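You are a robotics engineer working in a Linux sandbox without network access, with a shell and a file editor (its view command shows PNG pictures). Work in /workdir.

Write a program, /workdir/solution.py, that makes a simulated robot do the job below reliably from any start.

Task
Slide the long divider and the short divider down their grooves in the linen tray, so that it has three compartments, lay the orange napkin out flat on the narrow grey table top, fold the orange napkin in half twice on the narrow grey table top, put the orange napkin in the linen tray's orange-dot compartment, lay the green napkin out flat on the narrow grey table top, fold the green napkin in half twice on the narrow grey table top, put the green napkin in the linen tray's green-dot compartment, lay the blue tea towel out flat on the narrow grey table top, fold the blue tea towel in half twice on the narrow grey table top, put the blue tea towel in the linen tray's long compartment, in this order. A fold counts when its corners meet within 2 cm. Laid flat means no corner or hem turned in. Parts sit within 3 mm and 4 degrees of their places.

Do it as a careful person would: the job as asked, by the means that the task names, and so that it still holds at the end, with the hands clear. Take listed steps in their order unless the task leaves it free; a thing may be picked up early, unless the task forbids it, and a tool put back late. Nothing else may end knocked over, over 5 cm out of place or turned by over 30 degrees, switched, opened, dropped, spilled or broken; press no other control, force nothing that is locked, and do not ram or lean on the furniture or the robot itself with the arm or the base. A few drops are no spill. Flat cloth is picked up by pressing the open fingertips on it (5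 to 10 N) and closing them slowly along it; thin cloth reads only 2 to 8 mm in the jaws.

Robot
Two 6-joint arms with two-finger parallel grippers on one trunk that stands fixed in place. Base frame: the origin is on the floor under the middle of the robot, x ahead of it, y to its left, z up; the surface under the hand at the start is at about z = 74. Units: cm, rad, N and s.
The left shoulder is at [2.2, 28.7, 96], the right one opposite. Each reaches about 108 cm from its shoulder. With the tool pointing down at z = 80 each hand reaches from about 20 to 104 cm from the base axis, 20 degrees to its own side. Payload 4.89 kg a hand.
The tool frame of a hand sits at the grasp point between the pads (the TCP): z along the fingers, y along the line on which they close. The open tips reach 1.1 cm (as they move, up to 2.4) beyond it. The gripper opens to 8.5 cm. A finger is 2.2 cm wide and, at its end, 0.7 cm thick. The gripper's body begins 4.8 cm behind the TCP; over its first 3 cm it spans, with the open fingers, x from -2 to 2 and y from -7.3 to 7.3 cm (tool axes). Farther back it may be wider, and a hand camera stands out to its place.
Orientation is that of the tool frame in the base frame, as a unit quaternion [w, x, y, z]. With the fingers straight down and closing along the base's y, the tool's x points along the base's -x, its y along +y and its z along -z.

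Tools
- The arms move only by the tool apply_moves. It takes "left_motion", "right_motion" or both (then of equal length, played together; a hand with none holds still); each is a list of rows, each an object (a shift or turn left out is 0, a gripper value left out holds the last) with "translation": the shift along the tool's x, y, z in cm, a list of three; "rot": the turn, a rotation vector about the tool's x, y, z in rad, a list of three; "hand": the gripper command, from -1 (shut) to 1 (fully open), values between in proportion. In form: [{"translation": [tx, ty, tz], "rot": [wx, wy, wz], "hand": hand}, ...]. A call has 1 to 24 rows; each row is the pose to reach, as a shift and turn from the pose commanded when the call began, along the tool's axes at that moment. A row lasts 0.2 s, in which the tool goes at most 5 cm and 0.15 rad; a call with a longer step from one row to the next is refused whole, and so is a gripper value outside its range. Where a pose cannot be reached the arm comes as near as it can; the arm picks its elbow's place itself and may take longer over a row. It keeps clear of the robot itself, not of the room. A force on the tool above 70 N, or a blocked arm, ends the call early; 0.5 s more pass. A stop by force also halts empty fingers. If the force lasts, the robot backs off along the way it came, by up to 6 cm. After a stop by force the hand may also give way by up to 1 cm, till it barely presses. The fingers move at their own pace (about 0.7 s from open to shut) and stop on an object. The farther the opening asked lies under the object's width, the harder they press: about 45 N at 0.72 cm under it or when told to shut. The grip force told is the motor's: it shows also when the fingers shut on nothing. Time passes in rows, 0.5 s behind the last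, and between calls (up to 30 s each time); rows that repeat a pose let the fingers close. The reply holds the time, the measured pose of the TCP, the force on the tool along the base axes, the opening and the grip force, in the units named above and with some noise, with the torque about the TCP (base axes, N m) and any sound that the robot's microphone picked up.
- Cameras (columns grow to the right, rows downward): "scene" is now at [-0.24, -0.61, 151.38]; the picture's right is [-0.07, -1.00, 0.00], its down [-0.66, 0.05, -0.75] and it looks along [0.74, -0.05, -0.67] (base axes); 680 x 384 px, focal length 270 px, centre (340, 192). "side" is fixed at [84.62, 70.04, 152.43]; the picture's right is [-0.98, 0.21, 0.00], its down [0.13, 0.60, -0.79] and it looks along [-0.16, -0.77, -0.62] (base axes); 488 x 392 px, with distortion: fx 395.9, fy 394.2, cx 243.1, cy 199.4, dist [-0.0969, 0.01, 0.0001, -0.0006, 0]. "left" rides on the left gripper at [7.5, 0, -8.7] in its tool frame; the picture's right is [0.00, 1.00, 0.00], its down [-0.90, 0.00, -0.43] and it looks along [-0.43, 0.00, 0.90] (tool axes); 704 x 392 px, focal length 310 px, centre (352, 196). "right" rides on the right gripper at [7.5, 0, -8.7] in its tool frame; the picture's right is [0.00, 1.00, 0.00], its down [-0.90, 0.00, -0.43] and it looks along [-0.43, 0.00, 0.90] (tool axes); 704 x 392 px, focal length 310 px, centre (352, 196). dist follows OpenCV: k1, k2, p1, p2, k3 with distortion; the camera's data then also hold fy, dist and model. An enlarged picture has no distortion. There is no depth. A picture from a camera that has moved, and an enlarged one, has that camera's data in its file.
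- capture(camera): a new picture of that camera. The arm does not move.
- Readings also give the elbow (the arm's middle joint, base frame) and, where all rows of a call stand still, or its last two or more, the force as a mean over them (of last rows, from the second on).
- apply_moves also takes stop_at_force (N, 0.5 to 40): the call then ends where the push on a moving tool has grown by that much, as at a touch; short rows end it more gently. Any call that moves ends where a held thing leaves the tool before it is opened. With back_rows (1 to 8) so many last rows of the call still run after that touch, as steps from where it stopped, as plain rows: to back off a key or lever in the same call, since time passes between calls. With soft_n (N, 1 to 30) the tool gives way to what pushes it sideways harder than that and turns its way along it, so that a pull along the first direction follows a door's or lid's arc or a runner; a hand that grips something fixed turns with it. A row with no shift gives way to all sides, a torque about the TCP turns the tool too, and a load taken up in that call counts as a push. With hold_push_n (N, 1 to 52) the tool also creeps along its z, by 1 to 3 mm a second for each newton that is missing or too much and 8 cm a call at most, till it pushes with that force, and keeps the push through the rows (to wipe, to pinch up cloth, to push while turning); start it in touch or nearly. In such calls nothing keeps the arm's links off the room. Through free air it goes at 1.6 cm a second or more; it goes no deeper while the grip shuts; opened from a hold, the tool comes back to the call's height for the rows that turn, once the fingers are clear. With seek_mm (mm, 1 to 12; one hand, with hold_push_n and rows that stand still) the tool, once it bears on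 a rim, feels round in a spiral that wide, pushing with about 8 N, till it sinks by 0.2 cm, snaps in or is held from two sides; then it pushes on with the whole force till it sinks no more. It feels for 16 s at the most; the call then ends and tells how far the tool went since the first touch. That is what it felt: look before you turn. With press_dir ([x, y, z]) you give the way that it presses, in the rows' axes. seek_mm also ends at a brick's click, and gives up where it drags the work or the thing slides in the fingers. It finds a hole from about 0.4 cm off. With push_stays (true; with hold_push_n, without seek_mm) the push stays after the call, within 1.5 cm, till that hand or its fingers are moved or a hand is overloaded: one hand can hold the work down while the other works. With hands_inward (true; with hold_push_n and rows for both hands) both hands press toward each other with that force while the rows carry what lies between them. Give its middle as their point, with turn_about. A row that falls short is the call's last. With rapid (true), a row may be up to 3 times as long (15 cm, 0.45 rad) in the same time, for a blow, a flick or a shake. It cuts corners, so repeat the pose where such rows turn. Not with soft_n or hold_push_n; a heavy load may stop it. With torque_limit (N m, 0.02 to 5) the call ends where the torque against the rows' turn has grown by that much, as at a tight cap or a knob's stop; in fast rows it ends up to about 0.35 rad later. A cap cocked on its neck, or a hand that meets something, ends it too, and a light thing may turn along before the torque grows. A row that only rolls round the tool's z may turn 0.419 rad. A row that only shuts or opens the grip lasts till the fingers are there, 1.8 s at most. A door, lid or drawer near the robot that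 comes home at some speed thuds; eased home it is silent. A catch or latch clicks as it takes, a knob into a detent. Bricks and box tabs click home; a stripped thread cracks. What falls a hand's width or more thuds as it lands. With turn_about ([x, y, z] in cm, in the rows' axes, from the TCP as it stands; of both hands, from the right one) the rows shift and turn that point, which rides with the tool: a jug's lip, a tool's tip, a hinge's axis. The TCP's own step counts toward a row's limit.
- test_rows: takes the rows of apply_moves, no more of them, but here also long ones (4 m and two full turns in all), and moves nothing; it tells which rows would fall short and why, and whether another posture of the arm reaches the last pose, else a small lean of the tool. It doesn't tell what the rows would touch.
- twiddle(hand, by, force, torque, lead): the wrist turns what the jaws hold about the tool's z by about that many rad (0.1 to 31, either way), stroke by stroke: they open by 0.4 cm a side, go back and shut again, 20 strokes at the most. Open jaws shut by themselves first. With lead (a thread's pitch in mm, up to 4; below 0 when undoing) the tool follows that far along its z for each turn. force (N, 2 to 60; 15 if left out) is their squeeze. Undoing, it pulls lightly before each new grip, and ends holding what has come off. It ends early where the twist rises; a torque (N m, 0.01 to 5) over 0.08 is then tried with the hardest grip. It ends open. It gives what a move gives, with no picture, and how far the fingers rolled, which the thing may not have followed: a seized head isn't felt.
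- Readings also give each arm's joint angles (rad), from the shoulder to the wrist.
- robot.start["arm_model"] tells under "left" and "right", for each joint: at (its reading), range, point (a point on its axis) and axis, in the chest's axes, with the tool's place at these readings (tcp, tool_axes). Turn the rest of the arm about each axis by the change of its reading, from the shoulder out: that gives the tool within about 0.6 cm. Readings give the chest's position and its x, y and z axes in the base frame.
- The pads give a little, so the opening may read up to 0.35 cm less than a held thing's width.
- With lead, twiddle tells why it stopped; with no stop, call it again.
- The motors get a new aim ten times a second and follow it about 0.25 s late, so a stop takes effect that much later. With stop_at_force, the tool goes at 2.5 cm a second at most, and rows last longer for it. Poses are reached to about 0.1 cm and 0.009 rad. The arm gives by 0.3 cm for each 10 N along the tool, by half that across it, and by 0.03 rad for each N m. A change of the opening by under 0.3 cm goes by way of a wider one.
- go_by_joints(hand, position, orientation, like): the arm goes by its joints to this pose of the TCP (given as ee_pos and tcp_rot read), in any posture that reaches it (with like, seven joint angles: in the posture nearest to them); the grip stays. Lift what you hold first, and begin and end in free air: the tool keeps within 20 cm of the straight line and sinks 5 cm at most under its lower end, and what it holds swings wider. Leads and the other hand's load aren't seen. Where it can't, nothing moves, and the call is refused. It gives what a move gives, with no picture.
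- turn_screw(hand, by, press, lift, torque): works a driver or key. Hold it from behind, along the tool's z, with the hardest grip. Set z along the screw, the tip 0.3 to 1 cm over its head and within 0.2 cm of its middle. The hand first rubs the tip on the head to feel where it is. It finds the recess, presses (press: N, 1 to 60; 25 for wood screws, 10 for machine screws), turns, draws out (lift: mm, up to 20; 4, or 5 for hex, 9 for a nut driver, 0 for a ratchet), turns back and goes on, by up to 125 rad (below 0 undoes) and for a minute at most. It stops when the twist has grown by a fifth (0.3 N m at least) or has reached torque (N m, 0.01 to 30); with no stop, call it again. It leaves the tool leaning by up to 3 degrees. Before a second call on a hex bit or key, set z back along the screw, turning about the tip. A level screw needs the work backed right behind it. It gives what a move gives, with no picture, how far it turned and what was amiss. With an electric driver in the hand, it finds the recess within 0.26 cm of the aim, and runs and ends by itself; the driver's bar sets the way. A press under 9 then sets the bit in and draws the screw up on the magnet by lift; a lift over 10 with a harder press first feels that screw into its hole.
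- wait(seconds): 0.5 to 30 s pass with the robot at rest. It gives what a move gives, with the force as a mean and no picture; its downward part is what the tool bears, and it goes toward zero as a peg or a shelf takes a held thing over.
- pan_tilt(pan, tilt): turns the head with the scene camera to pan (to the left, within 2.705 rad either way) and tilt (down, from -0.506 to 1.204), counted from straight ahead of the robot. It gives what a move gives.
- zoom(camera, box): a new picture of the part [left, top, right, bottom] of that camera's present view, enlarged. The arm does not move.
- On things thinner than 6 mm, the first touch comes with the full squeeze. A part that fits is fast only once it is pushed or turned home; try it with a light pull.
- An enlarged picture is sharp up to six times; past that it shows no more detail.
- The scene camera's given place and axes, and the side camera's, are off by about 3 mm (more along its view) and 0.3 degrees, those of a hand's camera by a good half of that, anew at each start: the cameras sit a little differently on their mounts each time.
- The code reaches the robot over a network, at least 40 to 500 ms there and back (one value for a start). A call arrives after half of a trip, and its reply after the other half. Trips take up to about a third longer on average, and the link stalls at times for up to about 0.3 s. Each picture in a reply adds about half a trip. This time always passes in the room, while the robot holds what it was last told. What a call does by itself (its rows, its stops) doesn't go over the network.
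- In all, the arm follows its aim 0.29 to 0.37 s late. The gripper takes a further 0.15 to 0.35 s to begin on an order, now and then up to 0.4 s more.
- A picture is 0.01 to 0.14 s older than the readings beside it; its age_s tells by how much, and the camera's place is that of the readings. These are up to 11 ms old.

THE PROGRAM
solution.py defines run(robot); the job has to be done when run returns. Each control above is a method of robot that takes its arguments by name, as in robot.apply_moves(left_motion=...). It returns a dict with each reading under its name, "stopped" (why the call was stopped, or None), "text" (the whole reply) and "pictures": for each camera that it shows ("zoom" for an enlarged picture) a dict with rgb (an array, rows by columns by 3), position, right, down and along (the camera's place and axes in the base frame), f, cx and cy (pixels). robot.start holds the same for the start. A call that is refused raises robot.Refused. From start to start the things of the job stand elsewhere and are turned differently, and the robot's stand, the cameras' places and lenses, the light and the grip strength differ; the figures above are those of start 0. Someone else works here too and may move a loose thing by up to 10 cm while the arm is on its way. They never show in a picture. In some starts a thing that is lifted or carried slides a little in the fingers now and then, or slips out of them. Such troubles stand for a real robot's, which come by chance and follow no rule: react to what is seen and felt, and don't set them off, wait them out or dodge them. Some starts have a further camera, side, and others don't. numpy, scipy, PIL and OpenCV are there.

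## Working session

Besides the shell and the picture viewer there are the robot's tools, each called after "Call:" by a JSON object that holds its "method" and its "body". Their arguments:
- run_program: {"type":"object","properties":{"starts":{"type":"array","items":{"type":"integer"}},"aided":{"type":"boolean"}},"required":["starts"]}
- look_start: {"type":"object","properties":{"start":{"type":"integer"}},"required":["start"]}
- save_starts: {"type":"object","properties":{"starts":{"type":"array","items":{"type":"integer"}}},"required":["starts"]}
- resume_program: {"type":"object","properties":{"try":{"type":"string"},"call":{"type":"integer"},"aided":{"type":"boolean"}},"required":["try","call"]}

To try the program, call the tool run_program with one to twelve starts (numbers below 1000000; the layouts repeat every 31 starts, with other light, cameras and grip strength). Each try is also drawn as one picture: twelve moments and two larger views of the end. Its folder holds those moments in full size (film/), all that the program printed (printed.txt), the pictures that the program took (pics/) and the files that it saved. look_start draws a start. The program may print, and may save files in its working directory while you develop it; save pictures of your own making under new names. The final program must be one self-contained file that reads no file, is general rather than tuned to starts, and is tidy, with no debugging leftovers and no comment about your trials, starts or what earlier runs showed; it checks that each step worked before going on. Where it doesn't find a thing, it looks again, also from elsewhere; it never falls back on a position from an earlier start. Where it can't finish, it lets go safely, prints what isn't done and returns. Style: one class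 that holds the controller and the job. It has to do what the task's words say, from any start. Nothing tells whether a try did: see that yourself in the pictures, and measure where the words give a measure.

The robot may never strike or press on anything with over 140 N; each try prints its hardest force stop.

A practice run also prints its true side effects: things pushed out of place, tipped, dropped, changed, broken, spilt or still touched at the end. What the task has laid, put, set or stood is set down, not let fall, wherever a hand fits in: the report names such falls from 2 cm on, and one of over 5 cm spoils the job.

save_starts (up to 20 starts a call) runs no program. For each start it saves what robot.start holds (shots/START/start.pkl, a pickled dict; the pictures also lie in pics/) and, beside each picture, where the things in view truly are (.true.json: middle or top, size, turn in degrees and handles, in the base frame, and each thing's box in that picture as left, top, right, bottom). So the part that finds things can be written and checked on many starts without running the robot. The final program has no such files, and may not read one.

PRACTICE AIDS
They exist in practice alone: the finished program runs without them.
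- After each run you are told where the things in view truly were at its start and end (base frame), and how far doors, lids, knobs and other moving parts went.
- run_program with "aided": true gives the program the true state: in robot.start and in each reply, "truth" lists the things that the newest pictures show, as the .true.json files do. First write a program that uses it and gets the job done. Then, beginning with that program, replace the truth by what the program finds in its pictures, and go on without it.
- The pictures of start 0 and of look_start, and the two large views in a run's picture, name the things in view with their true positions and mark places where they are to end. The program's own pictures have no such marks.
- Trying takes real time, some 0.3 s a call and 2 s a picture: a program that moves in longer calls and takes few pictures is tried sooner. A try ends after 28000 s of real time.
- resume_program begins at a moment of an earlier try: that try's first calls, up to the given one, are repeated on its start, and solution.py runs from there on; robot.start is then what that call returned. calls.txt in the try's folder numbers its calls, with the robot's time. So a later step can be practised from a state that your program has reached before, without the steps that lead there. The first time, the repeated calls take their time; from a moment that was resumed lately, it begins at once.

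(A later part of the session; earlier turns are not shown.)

```bash
cd /workdir; ls; ls src; wc -l src/*.py; cat build.sh; cat src/a_head.py
```

```text
build.sh
dev
old
pics
runs
shots
solution.py
src
start0
a_head.py
a_view.py
a_xcloth.py
b_motion.py
base0.py
base1.py
c_rigid.py
d_cloth.py
e1.py
e10.py
e11.py
e12.py
e13.py
e14.py
e15.py
e16.py
e2.py
e3.py
e4.py
e5.py
e6.py
e7.py
e8.py
e9.py
z_dev.py
   199 src/a_head.py
   200 src/a_view.py
   179 src/a_xcloth.py
   165 src/b_motion.py
    68 src/base0.py
   141 src/base1.py
   254 src/c_rigid.py
   347 src/d_cloth.py
    24 src/e1.py
    67 src/e10.py
    36 src/e11.py
    89 src/e12.py
    21 src/e13.py
    15 src/e14.py
    16 src/e15.py
    42 src/e16.py
    32 src/e2.py
    74 src/e3.py
    19 src/e4.py
    18 src/e5.py
    93 src/e6.py
   121 src/e7.py
   114 src/e8.py
    35 src/e9.py
    85 src/z_dev.py
  2454 total
#!/bin/bash
cd /workdir; cat src/a_head.py src/a_view.py $(ls src/a_x*.py 2>/dev/null) src/b_motion.py src/c_rigid.py $(ls src/d_*.py 2>/dev/null) src/z_dev.py src/$1.py > solution.py; python3 -c "import ast;ast.parse(open('solution.py').read())"
"""Fits the dividers into the linen tray, then flattens, folds and stows three cloths.

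Lengths are in cm and angles in rad, in the robot's base frame. A hand's pose is the array
[x, y, z, yaw, lean_x, lean_y]: the place of the shut finger tips, the turn about the vertical,
and the way and angle by which the fingers lean from straight down.
"""
from collections import namedtuple
from itertools import combinations, product

import cv2
import numpy as np
from scipy import ndimage
from scipy.optimize import least_squares
from scipy.spatial.transform import Rotation

HANDS = ("left", "right")
SIDE = {"left": 1, "right": -1}
OTHER = {"left": "right", "right": "left"}

TABLE_Z = 74.0
TIP = 2.4                     # from the TCP to the shut finger tips
OPEN = 8.5
TOOL_DOWN = np.diag([-1.0, 1.0, -1.0])
CAMERA_AT = np.array([7.5, 0.0, -8.7])
ARM_BASE = {hand: np.array([6.0, 42.0 * SIDE[hand], 96.0]) for hand in HANDS}
UPPER_ARM, FOREARM, WRIST_OFFSET, WRIST_LINK, HAND_LENGTH = 42.5, 39.2, 13.4, 10.0, 26.6
MAX_STRETCH = 79.5            # from the shoulder to the end of the forearm
MAX_ROLL = 2.85               # of the last joint
REST = {hand: np.array([50.0, 32.0 * SIDE[hand], 105.0, 0, 0, 0]) for hand in HANDS}

TRAY_SIZE, TRAY_FLOOR_Z, TRAY_RIM_Z = (38.0, 36.8), 74.6, 79.0
DOTS = {"orange": (-9.45, 8.95), "green": (-9.45, -8.95)}        # in the tray's frame
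STAND_SIZE, STAND_FLOOR_Z = (5.4, 15.0), 74.5
DIVIDER_HEIGHT, DIVIDER_CHAMFER, DIVIDER_GRIP = 4.8, 0.45, 3.2
DIVIDER_TOP_Z = STAND_FLOOR_Z + DIVIDER_HEIGHT
# seat and rest, a place for a new grip, are in the tray's frame; it looks alike when turned by period
Divider = namedtuple("Divider", "name size ribbed period seat rest")
DIVIDERS = (Divider("long divider", (0.6, 35.0), True, 2 * np.pi, (-0.4, 0, 0), (0, 0, 0.55)),
            Divider("short divider", (0.6, 17.3), False, np.pi, (-9.45, 0, np.pi / 2), (6, 0, 0)))
Cloth = namedtuple("Cloth", "name colour size compartment")        # compartment: in the tray's frame
CLOTHS = (Cloth("orange napkin", "orange", (27.6, 27.6), DOTS["orange"]),
          Cloth("green napkin", "green", (27.6, 27.6), DOTS["green"]),
          Cloth("blue tea towel", "blue", (29.9, 43.6), (9.05, 0.0)))
TABLE_FRONT, TABLE_BACK = 61.0, 105.6
PINCH_GAP, PINCH_DEPTH = 4.5, 2.8     # the opening, and how much of a cloth's edge it takes
HEM_X, GRIP_X = TABLE_FRONT - 2.6, TABLE_FRONT - 0.5       # a hem juts out, and is gripped there
HEM_PITCH, HEM_INSET = 1.08, 1.3


class Trouble(Exception):
    """A step did not work out."""


# ---------------------------------------------------------------- geometry

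def wrap(angle, period=2 * np.pi):
    return (angle + period / 2) % period - period / 2


def norm(vector):
    return np.linalg.norm(vector, axis=-1)


def unit(vector):
    vector = np.asarray(vector, float)
    return vector / np.maximum(norm(vector), 1e-9)[..., None]


def heading(angle):
    return np.array([np.cos(angle), np.sin(angle)])


def bearing(vector):
    return np.arctan2(vector[..., 1], vector[..., 0])


def cross2(a, b):
    return a[..., 0] * b[..., 1] - a[..., 1] * b[..., 0]


def at_height(points, z):
    points = np.asarray(points, float)[..., :2]
    return np.concatenate([points, np.broadcast_to(z, points.shape[:-1])[..., None]], -1)


def placed(place, points):
    """Points given in the frame of a thing at place = (x, y, yaw), in the base frame."""
    points = np.array(points, float)
    c, s = heading(place[2])
    points[..., :2] = points[..., :2] @ np.array([[c, s], [-s, c]]) + place[:2]
    return points


def compose(place, inner):
    """The place in the base frame of a thing whose place is `inner` in another thing's frame."""
    return np.append(placed(place, inner[:2]), place[2] + inner[2])


def rectangle(length, width):
    return np.array([[1, 1], [-1, 1], [-1, -1], [1, -1]]) * [length / 2, width / 2]


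def pose(xy, z, yaw=0.0, lean=(0.0, 0.0)):
    return np.array([xy[0], xy[1], z, yaw, lean[0], lean[1]], float)


def shifted(poses, dx=0.0, dy=0.0, dz=0.0):
    return poses + np.array([dx, dy, dz, 0, 0, 0])


def tool_axes(poses):
    """Rotation matrices of the tool frame."""
    poses = np.asarray(poses, float)
    zero = np.zeros_like(poses[..., 0])
    lean = Rotation.from_rotvec(np.stack([poses[..., 5], -poses[..., 4], zero], -1))
    turn = Rotation.from_rotvec(np.stack([zero, zero, poses[..., 3]], -1))
    return (lean * turn).as_matrix() @ TOOL_DOWN


def pose_of(hand, tcp, axes):
    """The pose of a hand whose tool frame has this origin and these axes."""
    along = axes[:, 2]
    lean = unit(along[:2]) * np.arctan2(norm(along[:2]), -along[2])
    turn = Rotation.from_rotvec([-lean[1], lean[0], 0]).as_matrix() @ axes @ TOOL_DOWN
    tips = tcp + TIP * along
    outward = arm_bearing(hand, tips - HAND_LENGTH * along)
    return pose(tips, tips[2], outward + wrap(bearing(turn[:, 0]) - outward), lean)


def arm_bearing(hand, wrist):
    """The direction of the upright plane in which the arm lies with its wrist there."""
    offset = np.asarray(wrist)[..., :2] - ARM_BASE[hand][:2]
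    return bearing(offset) + SIDE[hand] * np.arcsin(np.minimum(1, WRIST_OFFSET / norm(offset)))


Arm = namedtuple("Arm", "axes wrist link outward sideways stretch roll")


def arm_at(hand, poses):
    """How the arm stands at these poses."""
    axes = tool_axes(poses)
    wrist = poses[..., :3] - HAND_LENGTH * axes[..., 2]
    angle = arm_bearing(hand, wrist)
    outward = at_height(np.moveaxis(heading(angle), 0, -1), 0.0)
    sideways = np.cross([0, 0, 1], outward)
    link = unit(np.cross(axes[..., 2], sideways))
    end = wrist - WRIST_LINK * link - ARM_BASE[hand]
    stretch = np.hypot((end * outward).sum(-1), end[..., 2])
    roll = np.arctan2((link * axes[..., 1]).sum(-1), -(link * axes[..., 0]).sum(-1))
    rough = angle - poses[..., 3]
    return Arm(axes, wrist, link, outward, sideways * SIDE[hand], stretch, rough + wrap(roll - rough))


def within_reach(hand, poses):
    """These poses, with the fingers leaning outward wherever the arm would fall short."""
    poses = np.array(poses, float)
    for _ in range(12):
        excess = np.maximum(arm_at(hand, poses).stretch - MAX_STRETCH, 0)
        if np.all(excess < 0.1):
            break
        away = unit(poses[..., :2] - ARM_BASE[hand][:2])
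        poses[..., 4:] += away * np.minimum(excess / 25, 0.2)[..., None]
    return poses


def handy_yaw(hand, xy, yaw, period=2 * np.pi):
    """The equivalent of this yaw that rolls the wrist least."""
    outward = arm_bearing(hand, xy)
    return outward + wrap(yaw - outward, period)


def arm_spheres(hand, poses, gap):
    """Centres and radii of spheres that cover the hand, the wrist and the forearm."""
    arm = arm_at(hand, poses)
    parts = [(7.5, 0, -11.1, 2.7), (4.5, 0, -14, 2.0), (0, 0, -11.5, 3.8), (0, 0, -15.5, 4.2),
             (0, 0, -20, 4.3), (0, 0, -25, 5.5), (0, 0, -29, 5.5)]
    for side in (1, -1):
        parts += [(0, side * (gap / 2 + 0.4), -1.3, 1.2), (0, side * (gap / 2 + 1.2), -4.5, 1.5),
                  (0, side * (4.4 + 0.11 * gap), -9, 2.1)]
    parts = np.array(parts)
    centres = poses[..., None, :3] + parts[:, :3] @ np.swapaxes(arm.axes, -1, -2)
    joint = arm.wrist - WRIST_LINK * arm.link
    end = joint + WRIST_OFFSET * arm.sideways
    span = unit(end - ARM_BASE[hand])
    upward = np.cross(span, arm.sideways * SIDE[hand])
    bend = np.arccos(np.clip((arm.stretch ** 2 + FOREARM ** 2 - UPPER_ARM ** 2)
                             / (2 * arm.stretch * FOREARM), -1, 1))[..., None]
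    to_elbow = np.sin(bend) * upward - np.cos(bend) * span
    links = [joint + 4 * arm.link, joint - 2 * arm.link, (joint + end) / 2, end]
    links += [end + k * to_elbow for k in (7, 14, 21, 28)]
    return (np.concatenate([centres, np.stack(links, -2)], -2),
            np.concatenate([parts[:, 3], [5.5] * 4, [4.8] * 4]))


def arm_clearance(left, right, gap=OPEN):
    """The least distance between the two arms at these poses."""
    (a, a_radii), (b, b_radii) = arm_spheres("left", left, gap), arm_spheres("right", right, gap)
    return (norm(a[..., None, :] - b[..., None, :, :]) - a_radii[:, None] - b_radii).min((-1, -2))
```

```bash
cd /workdir; cat src/a_view.py
```

```text
# ---------------------------------------------------------------- pictures

COLOURS = {                   # ranges of hue and saturation
    "wood": ((29, 66), (0.24, 0.8)),
    "brown": ((8, 29), (0.22, 0.64)),
    "orange": ((8, 30.5), (0.42, 1.0)),
    "green": ((85, 165), (0.22, 1.0)),
    "blue": ((207, 250), (0.28, 1.0)),
}


def white_balance(rgb):
    """Channel gains that turn the nearly grey parts of a picture grey."""
    pixels = rgb[::3, ::3].reshape(-1, 3).astype(np.float32)
    pixels = pixels[(pixels.min(1) > 50) & (pixels.max(1) < 235)]
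    gains = np.ones(3, np.float32)
    for limit in (0.3, 0.12):
        greys = pixels * gains
        greys = greys[greys.min(1) > (1 - limit) * greys.max(1)]
        if len(greys) > 100:
            gains /= np.median(greys / greys.mean(1, keepdims=True), 0)
    return gains


class View:
    """A picture with its camera. `mount` corrects the camera's place (a shift and a turn)."""

    def __init__(self, picture, white, mount):
        self.rgb = picture["rgb"].astype(np.float32) * white / 255
        smooth = cv2.GaussianBlur(self.rgb, (0, 0), 0.7)
        self.hue, self.saturation, self.value = cv2.split(cv2.cvtColor(smooth, cv2.COLOR_RGB2HSV))
        red, green, blue = cv2.split(smooth)
        self.chroma = np.maximum([red - green, (red + green) / 2 - blue], 0)
        self.focal = picture["f"]
        self.centre = np.array([picture["cx"], picture["cy"]]) - 0.5
        self.told_position = np.array(picture["position"], float)
        self.told_axes = np.array([picture[k] for k in ("right", "down", "along")], float).T
        self.clear = np.ones(self.hue.shape, bool)
        self.correct(mount)

    def correct(self, mount):
        self.position = self.told_position + self.told_axes @ mount[:3]
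        self.axes = self.told_axes @ Rotation.from_rotvec(mount[3:]).as_matrix()

    def project(self, points):
        local = (np.asarray(points) - self.position) @ self.axes
        return self.centre + self.focal * local[..., :2] / np.maximum(local[..., 2:], 1e-3)

    def rays(self, pixels):
        return unit(at_height((np.asarray(pixels) - self.centre) / self.focal, 1.0) @ self.axes.T)

    def on_plane(self, pixels, z):
        rays = self.rays(pixels)
        return self.position[:2] + rays[..., :2] * (z - self.position[2]) / np.minimum(rays[..., 2:], -1e-3)

    def sample(self, image, pixels, outside=0.0):
        coordinates = np.moveaxis(np.asarray(pixels)[..., ::-1], -1, 0)
        return ndimage.map_coordinates(np.asarray(image, np.float32), coordinates, order=1, cval=outside)

    def sees(self, points):
        return self.sample(self.clear, self.project(points)) > 0.5

    def mask(self, colour):
        (hue_from, hue_to), (least, most) = COLOURS[colour]
        return ((self.hue >= hue_from) & (self.hue <= hue_to) & (self.value > 0.08)
                & (self.saturation >= least) & (self.saturation <= most))

    def share(self, colour, points):
        """The share of these points that shows this colour."""
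        return self.sample(self.mask(colour), self.project(points)).mean()

    def hide_fingers(self):
        """Marks where a hand camera's own open fingers cover the picture."""
        rays = (np.stack(np.indices(self.hue.shape)[::-1], -1) - self.centre) / self.focal
        across, down = abs(rays[..., 0]), rays[..., 1]
        self.clear &= (across < 0.33) | (down < np.clip(0.13 + 0.75 * (across - 0.45), 0.13, 0.42))

    def hide_spheres(self, centres, radii):
        rays = self.rays(np.stack(np.indices(self.hue.shape)[::-1], -1))
        for offset, radius in zip(centres - self.position, radii):
            self.clear &= rays @ offset < np.sqrt(max(offset @ offset - radius ** 2, 0))


# ---------------------------------------------------------------- finding rigid things

CELL = 0.25                   # of the maps of the table
MAP_ORIGIN = np.array([52.0, -110.0])
MAP = np.stack(np.meshgrid(np.arange(240), np.arange(640), indexing="ij"), -1) * CELL + MAP_ORIGIN


def beyond(place, size, points):
    """How far points lie outside a rectangle; below zero inside it."""
    local = placed([0, 0, -place[2]], np.asarray(points)[..., :2] - place[:2])
    return (abs(local) - np.array(size[:2]) / 2).max(-1)


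def colour_map(views, colour, z):
    """For each cell of the map, how well the views agree that it has this colour at height z."""
    points = at_height(MAP, z)
    total, count = np.full(MAP.shape[:2], 0.0005), np.full(MAP.shape[:2], 0.001)
    for view in views:
        seen = view.sees(points)
        total += seen * view.sample(view.mask(colour), view.project(points))
        count += seen
    return (total / count).astype(np.float32)


def match_rectangle(image, size, margin, step):
    """The place where a rectangle stands out best from its surroundings in a map, and how well."""
    half = int((np.hypot(*size[:2]) / 2 + margin + 2) / CELL)
    points = np.stack(np.mgrid[-half:half + 1, -half:half + 1], -1) * CELL
    best = (-np.inf, None)
    for yaw in np.arange(0, np.pi, step):
        distance = beyond(np.array([0, 0, yaw]), size, points)
        inside = (distance < 0.05) & (distance > -3)
        outside = (distance > margin) & (distance < margin + 1.5)
        kernel = (inside / inside.sum() - outside / outside.sum()).astype(np.float32)
        scores = cv2.filter2D(image, -1, kernel, borderType=cv2.BORDER_REPLICATE)
        cell = np.unravel_index(scores.argmax(), scores.shape)
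        if scores[cell] > best[0]:
            best = (scores[cell], np.append(MAP[cell], yaw))
    return best[1], best[0]


def box_outline(view, place, size, low, high):
    """Points on the edges that bound a box in a view, and the edges' directions, in its frame."""
    corners = rectangle(*size)
    camera = placed([0, 0, -place[2]], view.position[:2] - place[:2])
    points, directions = [], []
    for start, end in zip(corners, np.roll(corners, -1, 0)):
        count = max(int(norm(end - start)), 5)
        along = start + np.linspace(0, 1, count + 4)[2:-2, None] * (end - start)
        points.append(at_height(along, high if cross2(end - start, camera - start) > 0 else low))
        directions.append(at_height(np.tile(unit(end - start), (count, 1)), 0.0))
    return np.concatenate(points), np.concatenate(directions)


def find_edges(view, points, directions, reach):
    """The strongest changes of colour within `reach` cm across an anticlockwise outline; a change
    from a woody colour to a paler one counts most. Returns which points have one, its pixels,
    and the outline's normals in the picture."""
    pixels = view.project(points)
    normals = unit(view.project(points + 0.1 * directions) - pixels)[:, ::-1] * [-1, 1]
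    scale = view.focal / norm(points - view.position)
    offsets = np.linspace(-1, 1, 61) * (reach * scale[:, None] + 2)
    lines = pixels[:, None] + offsets[..., None] * normals[:, None]
    profiles = np.stack([view.sample(channel, lines, np.nan) for channel in view.chroma], -1)
    changes = np.nan_to_num(np.gradient(profiles, axis=1)) / np.diff(offsets)[:, :1, None]
    slopes = norm(changes) * np.where(changes @ [1, 0.5] < 0, 1, 0.3)
    peak = slopes.max(1, keepdims=True)
    near = abs(offsets - np.take_along_axis(offsets, slopes.argmax(1)[:, None], 1)) < 2
    weights = np.maximum(slopes - 0.5 * peak, 0) * near + 1e-12
    found = (peak[:, 0] > 0.012) & (view.sample(view.clear, lines).min(1) > 0.5)
    shift = (weights * offsets).sum(1) / weights.sum(1)
    return found, (pixels + shift[:, None] * normals)[found], normals[found]


def fit_box(views, place, size, low, high, reaches, slack=0.02, mount=None):
    """Refines a box's place on its edges in the views, and with it the camera's mount if one is
    given. Its size may be off by about `slack`. Returns place, size and the share of seen edges that fit."""
    def misses(values):
        result = []
        for view, points, pixels, normals in edges:
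            if mount is not None:
                view.correct(values[5:])
            model = placed(values, points * [*values[3:5], 1])
            result.append(((view.project(model) - pixels) * normals).sum(1))
        return np.concatenate(result + [(values - expected) / spread[:len(values)]])

    spread = np.array([100, 100, 100, slack, slack, 0.2, 0.2, 0.3, 0.004, 0.004, 0.004])
    values = np.array([*place, *size, *([] if mount is None else mount)], float)
    expected = np.where(np.arange(len(values)) < 5, values, 0)
    for reach in reaches:
        edges, total = [], 0
        for view in views:
            points, directions = box_outline(view, values, values[3:5], low, high)
            found, pixels, normals = find_edges(view, placed(values, points),
                                                placed([0, 0, values[2]], directions), reach)
            edges.append((view, points[found] / [*values[3:5], 1], pixels, normals))
            total += view.sees(placed(values, points)).sum()
        values = least_squares(misses, values, loss="cauchy", f_scale=0.3 + 3 * reach, x_scale="jac").x
    fitting = (abs(misses(values)[:-len(values)]) < 1.2).sum() / max(total, 20)
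    if mount is not None:
        mount[:] = values[5:]
    return values[:3], values[3:5], fitting


def centre_between_ends(view, place, length, z):
    """Measures both ends of a thin strip along its y. Returns its place and its length."""
    ends = []
    for side in (1, -1):
        points = at_height(placed(place, np.linspace([-0.15, length / 2], [0.15, length / 2], 5) * side), z)
        directions = at_height(np.tile(-side * heading(place[2]), (5, 1)), 0.0)
        found, pixels, _ = find_edges(view, points, directions, 1.3)
        if not found.any():
            return place, 0.0
        ends.append(np.median((view.on_plane(pixels, z) - place[:2]) @ heading(place[2] + np.pi / 2)))
    return compose(place, (0, np.mean(ends), 0)), ends[0] - ends[1]
```

```bash
cd /workdir; cat src/a_xcloth.py
```

```text
# ---------------------------------------------------------------- finding cloth

Spot = namedtuple("Spot", "xy inward")                 # a point of a cloth's outline
Hold = namedtuple("Hold", "score spots hem")           # two spots to lift a cloth by


def map_coordinates(points):
    return np.moveaxis((np.asarray(points)[..., :2] - MAP_ORIGIN) / CELL, -1, 0)


class Shape:
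    """A cloth's outline on the table."""
    STEP = 0.25

    def __init__(self, views, colour, z=TABLE_Z + 0.3):
        self.views = views
        image = ndimage.gaussian_filter(colour_map(views, colour, z), 0.6)
        solid = (image > 0.62) & (MAP[..., 0] < TABLE_BACK + 2)
        labels, count = ndimage.label(ndimage.binary_opening(solid, np.ones((5, 5))))
        sizes = np.bincount(labels.ravel())[1:] * CELL ** 2
        if not count or sizes.max() < 45:
            raise Trouble(f"no {colour} cloth is in sight")
        core = labels == 1 + sizes.argmax()
        self.mask = ndimage.binary_fill_holes(ndimage.binary_dilation(core, iterations=12, mask=solid))
        self.area = self.mask.sum() * CELL ** 2
        self.centre = MAP[self.mask].mean(0)
        contours = cv2.findContours(self.mask.astype(np.uint8), cv2.RETR_EXTERNAL, cv2.CHAIN_APPROX_NONE)[0]
        ring = max(contours, key=len)[:, 0, ::-1] * CELL + MAP_ORIGIN
        ring = ndimage.gaussian_filter1d(ring, 0.8, axis=0, mode="wrap")
        if cross2(ring, np.roll(ring, -1, 0)).sum() < 0:
            ring = ring[::-1]
        ring = np.vstack([ring, ring[:1]])
        run = np.concatenate([[0], np.cumsum(norm(np.diff(ring, axis=0)))])
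        marks = np.arange(0, run[-1], self.STEP)
        self.outline = np.stack([np.interp(marks, run, column) for column in ring.T], -1)

    def angles(self, reach):
        """At each point of the outline, the inner angle at this scale and the outward direction."""
        steps = round(reach / self.STEP)
        ahead = unit(np.roll(self.outline, -steps, 0) - self.outline)
        behind = unit(np.roll(self.outline, steps, 0) - self.outline)
        angle = (bearing(behind) - bearing(ahead)) % (2 * np.pi)
        return angle, bearing(ahead) + angle / 2 + np.pi

    def tips(self):
        """The outline's pointed places: index -> how much each is like a corner of the cloth."""
        close, middle, wide = (self.angles(reach)[0] for reach in (1.0, 2.0, 4.0))
        angle = (close + middle + wide) / 3
        lowest = ndimage.minimum_filter1d(angle, 25, mode="wrap")
        likeness = np.exp(-(np.maximum(close - 2.0, 0) / 0.3) ** 2 - ((middle - 1.7) / 0.5) ** 2
                          - ((wide - 1.6) / 0.8) ** 2)
        return {k: likeness[k] for k in np.flatnonzero((angle == lowest) & (angle < 2.65))}

    def stretch(self, first, last):
        """The outline from one index anticlockwise to another."""
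        return np.roll(self.outline, -first, 0)[:(last - first) % len(self.outline) + 1]

    def swerve(self, first, last):
        """How far the outline strays from the straight line between two indices; dents count less."""
        points = self.stretch(first, last)
        offsets = cross2(points - points[0], unit(points[-1] - points[0]))
        return max(offsets.max(), -0.6 * offsets.min())

    def holds(self, longest, laid):
        """Pairs of spots to lift the cloth by, best first. Best are two corners joined by a hem.
        If the cloth has been laid away from the robot, its corners are the tips that trailed."""
        count, tips = len(self.outline), self.tips()
        outward = self.angles(2.0)[1]
        depth = self.outline[:, 0].max() - self.outline[:, 0]
        worth = {k: 0.1 + 0.3 * likeness for k, likeness in tips.items()}
        if laid:
            trailing = np.clip(depth / depth.max() * 1.8 - 0.3, 0, 1) * np.clip(1.0 - np.cos(outward), 0, 1.4) / 1.4
            worth = {k: (0.1 + trailing[k]) * (0.4 + 0.6 * likeness) for k, likeness in tips.items()}
        pairs = list(combinations(tips, 2))
        for k, way in product(tips, (1, -1)):
            ends = [(k + way * steps) % count for steps in range(52, round(longest / self.STEP), 8)]
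            pairs += [(k, end) for end in ends if self.swerve(*(k, end)[::way]) < 0.9][-1::-3]
        holds = []
        for pair in pairs:
            first, last = sorted(pair)
            if last - first > count / 2:
                first, last = last, first
            chord = self.outline[last] - self.outline[first]
            if not 13 < norm(chord) < longest + 2.5:
                continue
            span, swerve = min(norm(chord) / longest, 1), self.swerve(first, last)
            score, spots = span, []
            for k, way in ((first, 1), (last, -1)):
                hem = self.outline[(k + way * 32) % count] - self.outline[k]
                aligned = np.clip(1.35 - abs(wrap(bearing(hem) - bearing(way * chord))) / 0.6, 0, 1)
                score += worth.get(k, 0) * (0.3 - 0.9 * tips.get(k, 0) * laid * (1 - aligned) + aligned * (0.4 + 1.5 * span))
                if aligned > 0.8 and tips.get(k, 1) > 0.6:
                    inset = np.clip((TABLE_FRONT + 1.2 - self.outline[k, 0]) / max(unit(hem)[0], 0.5), 1.3, 6)
                    spots.append(Spot(self.outline[k] + inset * unit(hem), bearing(way * hem) + np.pi / 2))
                else:
                    spots.append(Spot(self.outline[k], outward[k] + np.pi))
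            whole = swerve < 1.0 and min(tips.get(k, 0) for k in pair) > 0.5 and norm(chord) > longest - 3
            holds.append(Hold(score, spots, self.outline[[first, last]] if whole else None))
        return sorted(holds, key=lambda hold: -hold.score)

    def leading_point(self, direction):
        """The point well inside the cloth and on the table that lies farthest in this direction."""
        inside = ndimage.distance_transform_edt(self.mask & (MAP[..., 0] > TABLE_FRONT) & (MAP[..., 0] < 97))
        points = MAP[inside >= min(3 / CELL, inside.max())] - self.centre
        return self.centre + points[(points @ unit(direction) - 0.7 * abs(cross2(points, unit(direction)))).argmax()]

    def covers(self, points):
        return ndimage.map_coordinates(self.mask, map_coordinates(points), order=0)

    def box(self):
        """The place and size of the smallest rectangle round the cloth, its x nearest to the base's."""
        centre, size, angle = cv2.minAreaRect(self.outline.astype(np.float32))
        quarters = round(angle / 90)
        return np.array([*centre, np.radians(angle - 90 * quarters)]), np.roll(size, quarters) + CELL

    def corners(self):
        place, size = self.box()
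        return placed(place, rectangle(*size))

    def corner_gaps(self):
        return norm(self.corners()[:, None] - self.outline).min(1)

    def is_flat(self, size):
        """Whether the outline is the whole rectangle of a cloth of this size."""
        found = self.box()[1]
        return (np.all(np.sort(found) > np.sort(size) - 1.3) and self.area > 0.94 * found.prod()
                and self.corner_gaps().max() < 1.3)

    def cloth_corners(self):
        """The outline's own corners: far left, near left, near right, far right."""
        place = self.box()[0]
        diagonals = placed([0, 0, place[2]], rectangle(1, 1))
        return self.outline[(self.outline @ diagonals.T).argmax(0)] + 0.35 * diagonals


def hanging_length(view, colour, hands):
    """How far a cloth hangs down from these hand poses, or None where it is not seen."""
    x, y, z = np.mean(hands, 0)[:3]
    across, down = np.meshgrid(np.arange(-26, 26, 0.4), np.arange(2, 56, 0.4))
    points = np.stack([np.full_like(down, x), y + across, z - down], -1)
    labels, count = ndimage.label(view.sample(view.mask(colour), view.project(points)) > 0.5)
    sizes = np.bincount(labels.ravel())[1:]
    return down[labels == 1 + sizes.argmax()].max() if count and sizes.max() > 300 else None


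def tip_rise(gap):
    """How much shorter the fingers are at this opening than when shut."""
    return 5.68 - np.sqrt(32.66 - (gap / 2 - 0.6) ** 2)


def pinch_pose(hand, spot, depth=PINCH_DEPTH, thickness=0.1):
    """The pose with one finger on a cloth's edge and the other beside it on the table."""
    inward = heading(spot.inward)
    middle = spot.xy + inward * (depth - PINCH_GAP / 2)
    return pose(middle, TABLE_Z, handy_yaw(hand, middle, spot.inward + np.pi / 2, np.pi),
                inward * (thickness + 0.08) / PINCH_GAP)


def hem_pose(hand, xy, z, pitch, turn=0.0, toe=0.12):
    """The pose of a hand whose jaws close across a hem that runs along y, turned by `turn`.
    The fingers point `pitch` ahead of straight down and `toe` toward the other hand."""
    axes = (Rotation.from_euler("yz", [-pitch, turn]).as_matrix()
            @ tool_axes(pose(xy, z, -SIDE[hand] * np.pi / 2, (0, -SIDE[hand] * toe))))
    return pose_of(hand, np.array([*xy, z]) - TIP * axes[:, 2], axes)


def find_corner(view, colour, guess, side):
    """Where a cloth's far left (side 1) or far right corner lies, near a guess; None if unseen."""
    ahead, out = np.meshgrid(np.arange(-7, 7, 0.1), np.arange(-3.5, 3.5, 0.1), indexing="ij")
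    points = at_height(guess + np.stack([ahead, side * out], -1), TABLE_Z + 0.3)
    cloth = ndimage.binary_opening(view.sample(view.mask(colour), view.project(points)) > 0.5, np.ones((5, 5)))
    row, column = np.unravel_index(np.where(cloth, ahead + out, -99).argmax(), cloth.shape)
    if not (20 <= row < len(ahead) - 2 and 12 <= column < ahead.shape[1] - 2):
        return None
    far = np.median(np.where(cloth, ahead, -99).max(0)[column - 12:column - 2])
    wide = np.median(np.where(cloth, out, -99).max(1)[row - 16:row - 2])
    return guess + [max(far, ahead[row, 0]), side * max(wide, out[0, column])]
```

```bash
cd /workdir; cat src/b_motion.py
```

```text
class LinenJob:
    """The controller and the job."""

    def __init__(self, robot):
        self.robot = robot
        self.readings = robot.start
        self.white = {name: white_balance(picture["rgb"])
                      for name, picture in robot.start["pictures"].items()}
        self.mount = {name: np.zeros(6) for name in self.white}
        self.tray = None

    # ------------------------------------------------------------ moving

    def command(self, name, **arguments):
        reply = getattr(self.robot, name)(**arguments)
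        if "left_ee_pos" in reply:
            self.readings = reply
        return reply

    def tool_frame(self, hand):
        axes = Rotation.from_quat(np.roll(self.readings[hand + "_tcp_rot"], -1)).as_matrix()
        return np.array(self.readings[hand + "_ee_pos"], float), axes

    def where(self, hand):
        return pose_of(hand, *self.tool_frame(hand))

    def gap(self, hand):
        return self.readings[hand + "_finger_gap"]

    def force(self, hand):
        return np.array(self.readings.get(hand + "_mean force", self.readings[hand + "_contact_force"]))

    def rows(self, hand, poses, gaps):
        """Rows of apply_moves through these poses, from where the hand is now."""
        origin, start = self.tool_frame(hand)
        axes = tool_axes(poses)
        shifts = (poses[:, :3] - TIP * axes[:, :, 2] - origin) @ start
        turns = Rotation.from_matrix(start.T @ axes)
        rows, shift, turn = [], np.zeros(3), Rotation.identity()
        for k, gap in enumerate(gaps):
            step, twist = shifts[k] - shift, (turn.inv() * turns[k]).as_rotvec()
            shift = shift + unit(step) * min(norm(step), 4.97)
            turn = turn * Rotation.from_rotvec(unit(twist) * min(norm(twist), 0.149))
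            rows.append({"translation": shift.round(4).tolist(), "rot": turn.as_rotvec().round(5).tolist()})
            if gap is not None:
                rows[-1]["hand"] = float(np.clip(2 * gap / OPEN - 1, -1, 1))
        return rows

    def play(self, tracks, **options):
        """Plays tracks, hand -> (poses, gaps). Returns why they were stopped, or None."""
        count = max(len(poses) for poses, _ in tracks.values())
        for first in range(0, count, 24):
            part = slice(first, first + 24)
            motions = {hand + "_motion": self.rows(hand, np.array(poses)[part], gaps[part])
                       for hand, (poses, gaps) in tracks.items()}
            stopped = self.command("apply_moves", **motions, **options)["stopped"]
            if stopped:
                return stopped
        return None

    def plan(self, routes, speed):
        """Tracks of equal length through routes, hand -> waypoints; a waypoint is a pose, or
        (pose, gap). The hands reach their k-th waypoints together, at `speed` cm/s at most."""
        last = {hand: self.where(hand) for hand in routes}
        tracks = {hand: ([], []) for hand in routes}
        fine = np.linspace(0, 1, 21)
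        for k in range(max(map(len, routes.values()))):
            legs, cost = {}, np.full(len(fine) - 1, 1e-6)
            for hand, route in routes.items():
                waypoint = route[min(k, len(route) - 1)]
                goal, gap = waypoint if isinstance(waypoint, tuple) else (waypoint, None)
                leg = within_reach(hand, last[hand] + fine[:, None] * (goal - last[hand]))
                axes = tool_axes(leg)
                turns = Rotation.from_matrix(np.swapaxes(axes[:-1], 1, 2) @ axes[1:]).magnitude()
                steps = norm(np.diff(leg[:, :3] - TIP * axes[:, :, 2], axis=0))
                cost = np.max([cost, steps / (0.2 * speed), turns / 0.145], axis=0)
                legs[hand], last[hand] = (leg, gap), goal
            spent = np.concatenate([[0], np.cumsum(cost)])
            marks = np.linspace(0, spent[-1], int(np.ceil(spent[-1])) + 1)[1:]
            for hand, (leg, gap) in legs.items():
                tracks[hand][0].extend(np.array([np.interp(marks, spent, column) for column in leg.T]).T)
                tracks[hand][1].extend([gap] * len(marks))
        return tracks

    def clearance(self, tracks):
        """The least distance between the arms along these tracks."""
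        poses = [np.array(tracks[hand][0]) if hand in tracks else self.where(hand) for hand in HANDS]
        gaps = [self.gap(hand) for hand in HANDS]
        gaps += [gap for _, wanted in tracks.values() for gap in wanted if gap is not None]
        return arm_clearance(*poses, max(gaps)).min()

    def move(self, speed=24.0, **routes):
        """Moves the hands through free air; raises Trouble where they do not get there."""
        tracks = self.plan(routes, speed)
        now = arm_clearance(self.where("left"), self.where("right"))
        if self.clearance(tracks) < min(0.0, now - 0.5):
            raise Trouble("the arms would meet")
        stopped = self.play(tracks)
        if stopped:
            raise Trouble(stopped)
        for hand, (poses, _) in tracks.items():
            if norm(self.where(hand)[:3] - poses[-1][:3]) > 2:
                raise Trouble(f"the {hand} hand fell short")

    def travel(self, gap, **goals):
        """Brings hands to poses over the table, passing wide of each other where need be."""
        for wide in (0, 12, 24):
            routes = {}
            for hand, goal in goals.items():
                start = self.where(hand)
                raised = [shifted(end, dz=max(83 - end[2], 0)) for end in (start, goal)]
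                detour = [shifted(end, dy=SIDE[hand] * wide, dz=3) for end in raised] if wide else []
                routes[hand] = [raised[0]] + [(waypoint, gap) for waypoint in detour + [raised[1], goal]]
            if self.clearance(self.plan(routes, 24)) > 0.5:
                break
        self.move(**routes)

    def feel(self, hand, goal, force, speed=2.5):
        """Moves a hand toward a pose till it meets this force. Returns whether it did."""
        return bool(self.play(self.plan({hand: [goal]}, speed), stop_at_force=force))

    def set_gap(self, gap, *hands):
        self.play({hand: ([self.where(hand)], [gap]) for hand in hands})

    def grip(self, *hands):
        """Shuts the fingers and waits till they press."""
        self.set_gap(0, *hands)
        for _ in range(4):
            if min(self.readings[hand + "_grip_force"] for hand in hands) > 15:
                break
            self.command("wait", seconds=0.5)

    def rise(self, z, *hands):
        self.move(**{hand: [shifted(self.where(hand), dz=max(z - self.where(hand)[2], 0))]
                     for hand in hands})

    # ------------------------------------------------------------ looking

    def look(self, hand):
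        """A view from a hand's camera, with the fingers and the other arm marked as in the way."""
        picture = self.command("capture", camera=hand)["pictures"][hand]
        view = View(picture, self.white[hand], self.mount[hand])
        view.hide_fingers()
        view.hide_spheres(*arm_spheres(OTHER[hand], self.where(OTHER[hand]), OPEN))
        return view

    def look_ahead(self):
        """A view from the head."""
        picture = self.command("capture", camera="scene")["pictures"]["scene"]
        return View(picture, self.white["scene"], self.mount["scene"])

    def look_at(self, hand, target, height, yaw=0.0, slant=0.3):
        self.move(**{hand: [(self.viewpoint(hand, target, height, yaw, slant), OPEN)]})
        return self.look(hand)

    def look_closely(self, camera, box):
        picture = self.command("zoom", camera=camera, box=[int(v) for v in box])["pictures"]["zoom"]
        return View(picture, self.white[camera], self.mount[camera])

    @staticmethod
    def viewpoint(hand, target, height, yaw, slant=0.3):
        """The pose from which the hand's camera sees a point of the table `slant` ahead."""
        camera = np.asarray(target[:2]) - heading(yaw) * height * np.tan(slant)
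        return pose(camera + heading(yaw) * CAMERA_AT[0], TABLE_Z + height + CAMERA_AT[2] - TIP, yaw)
```

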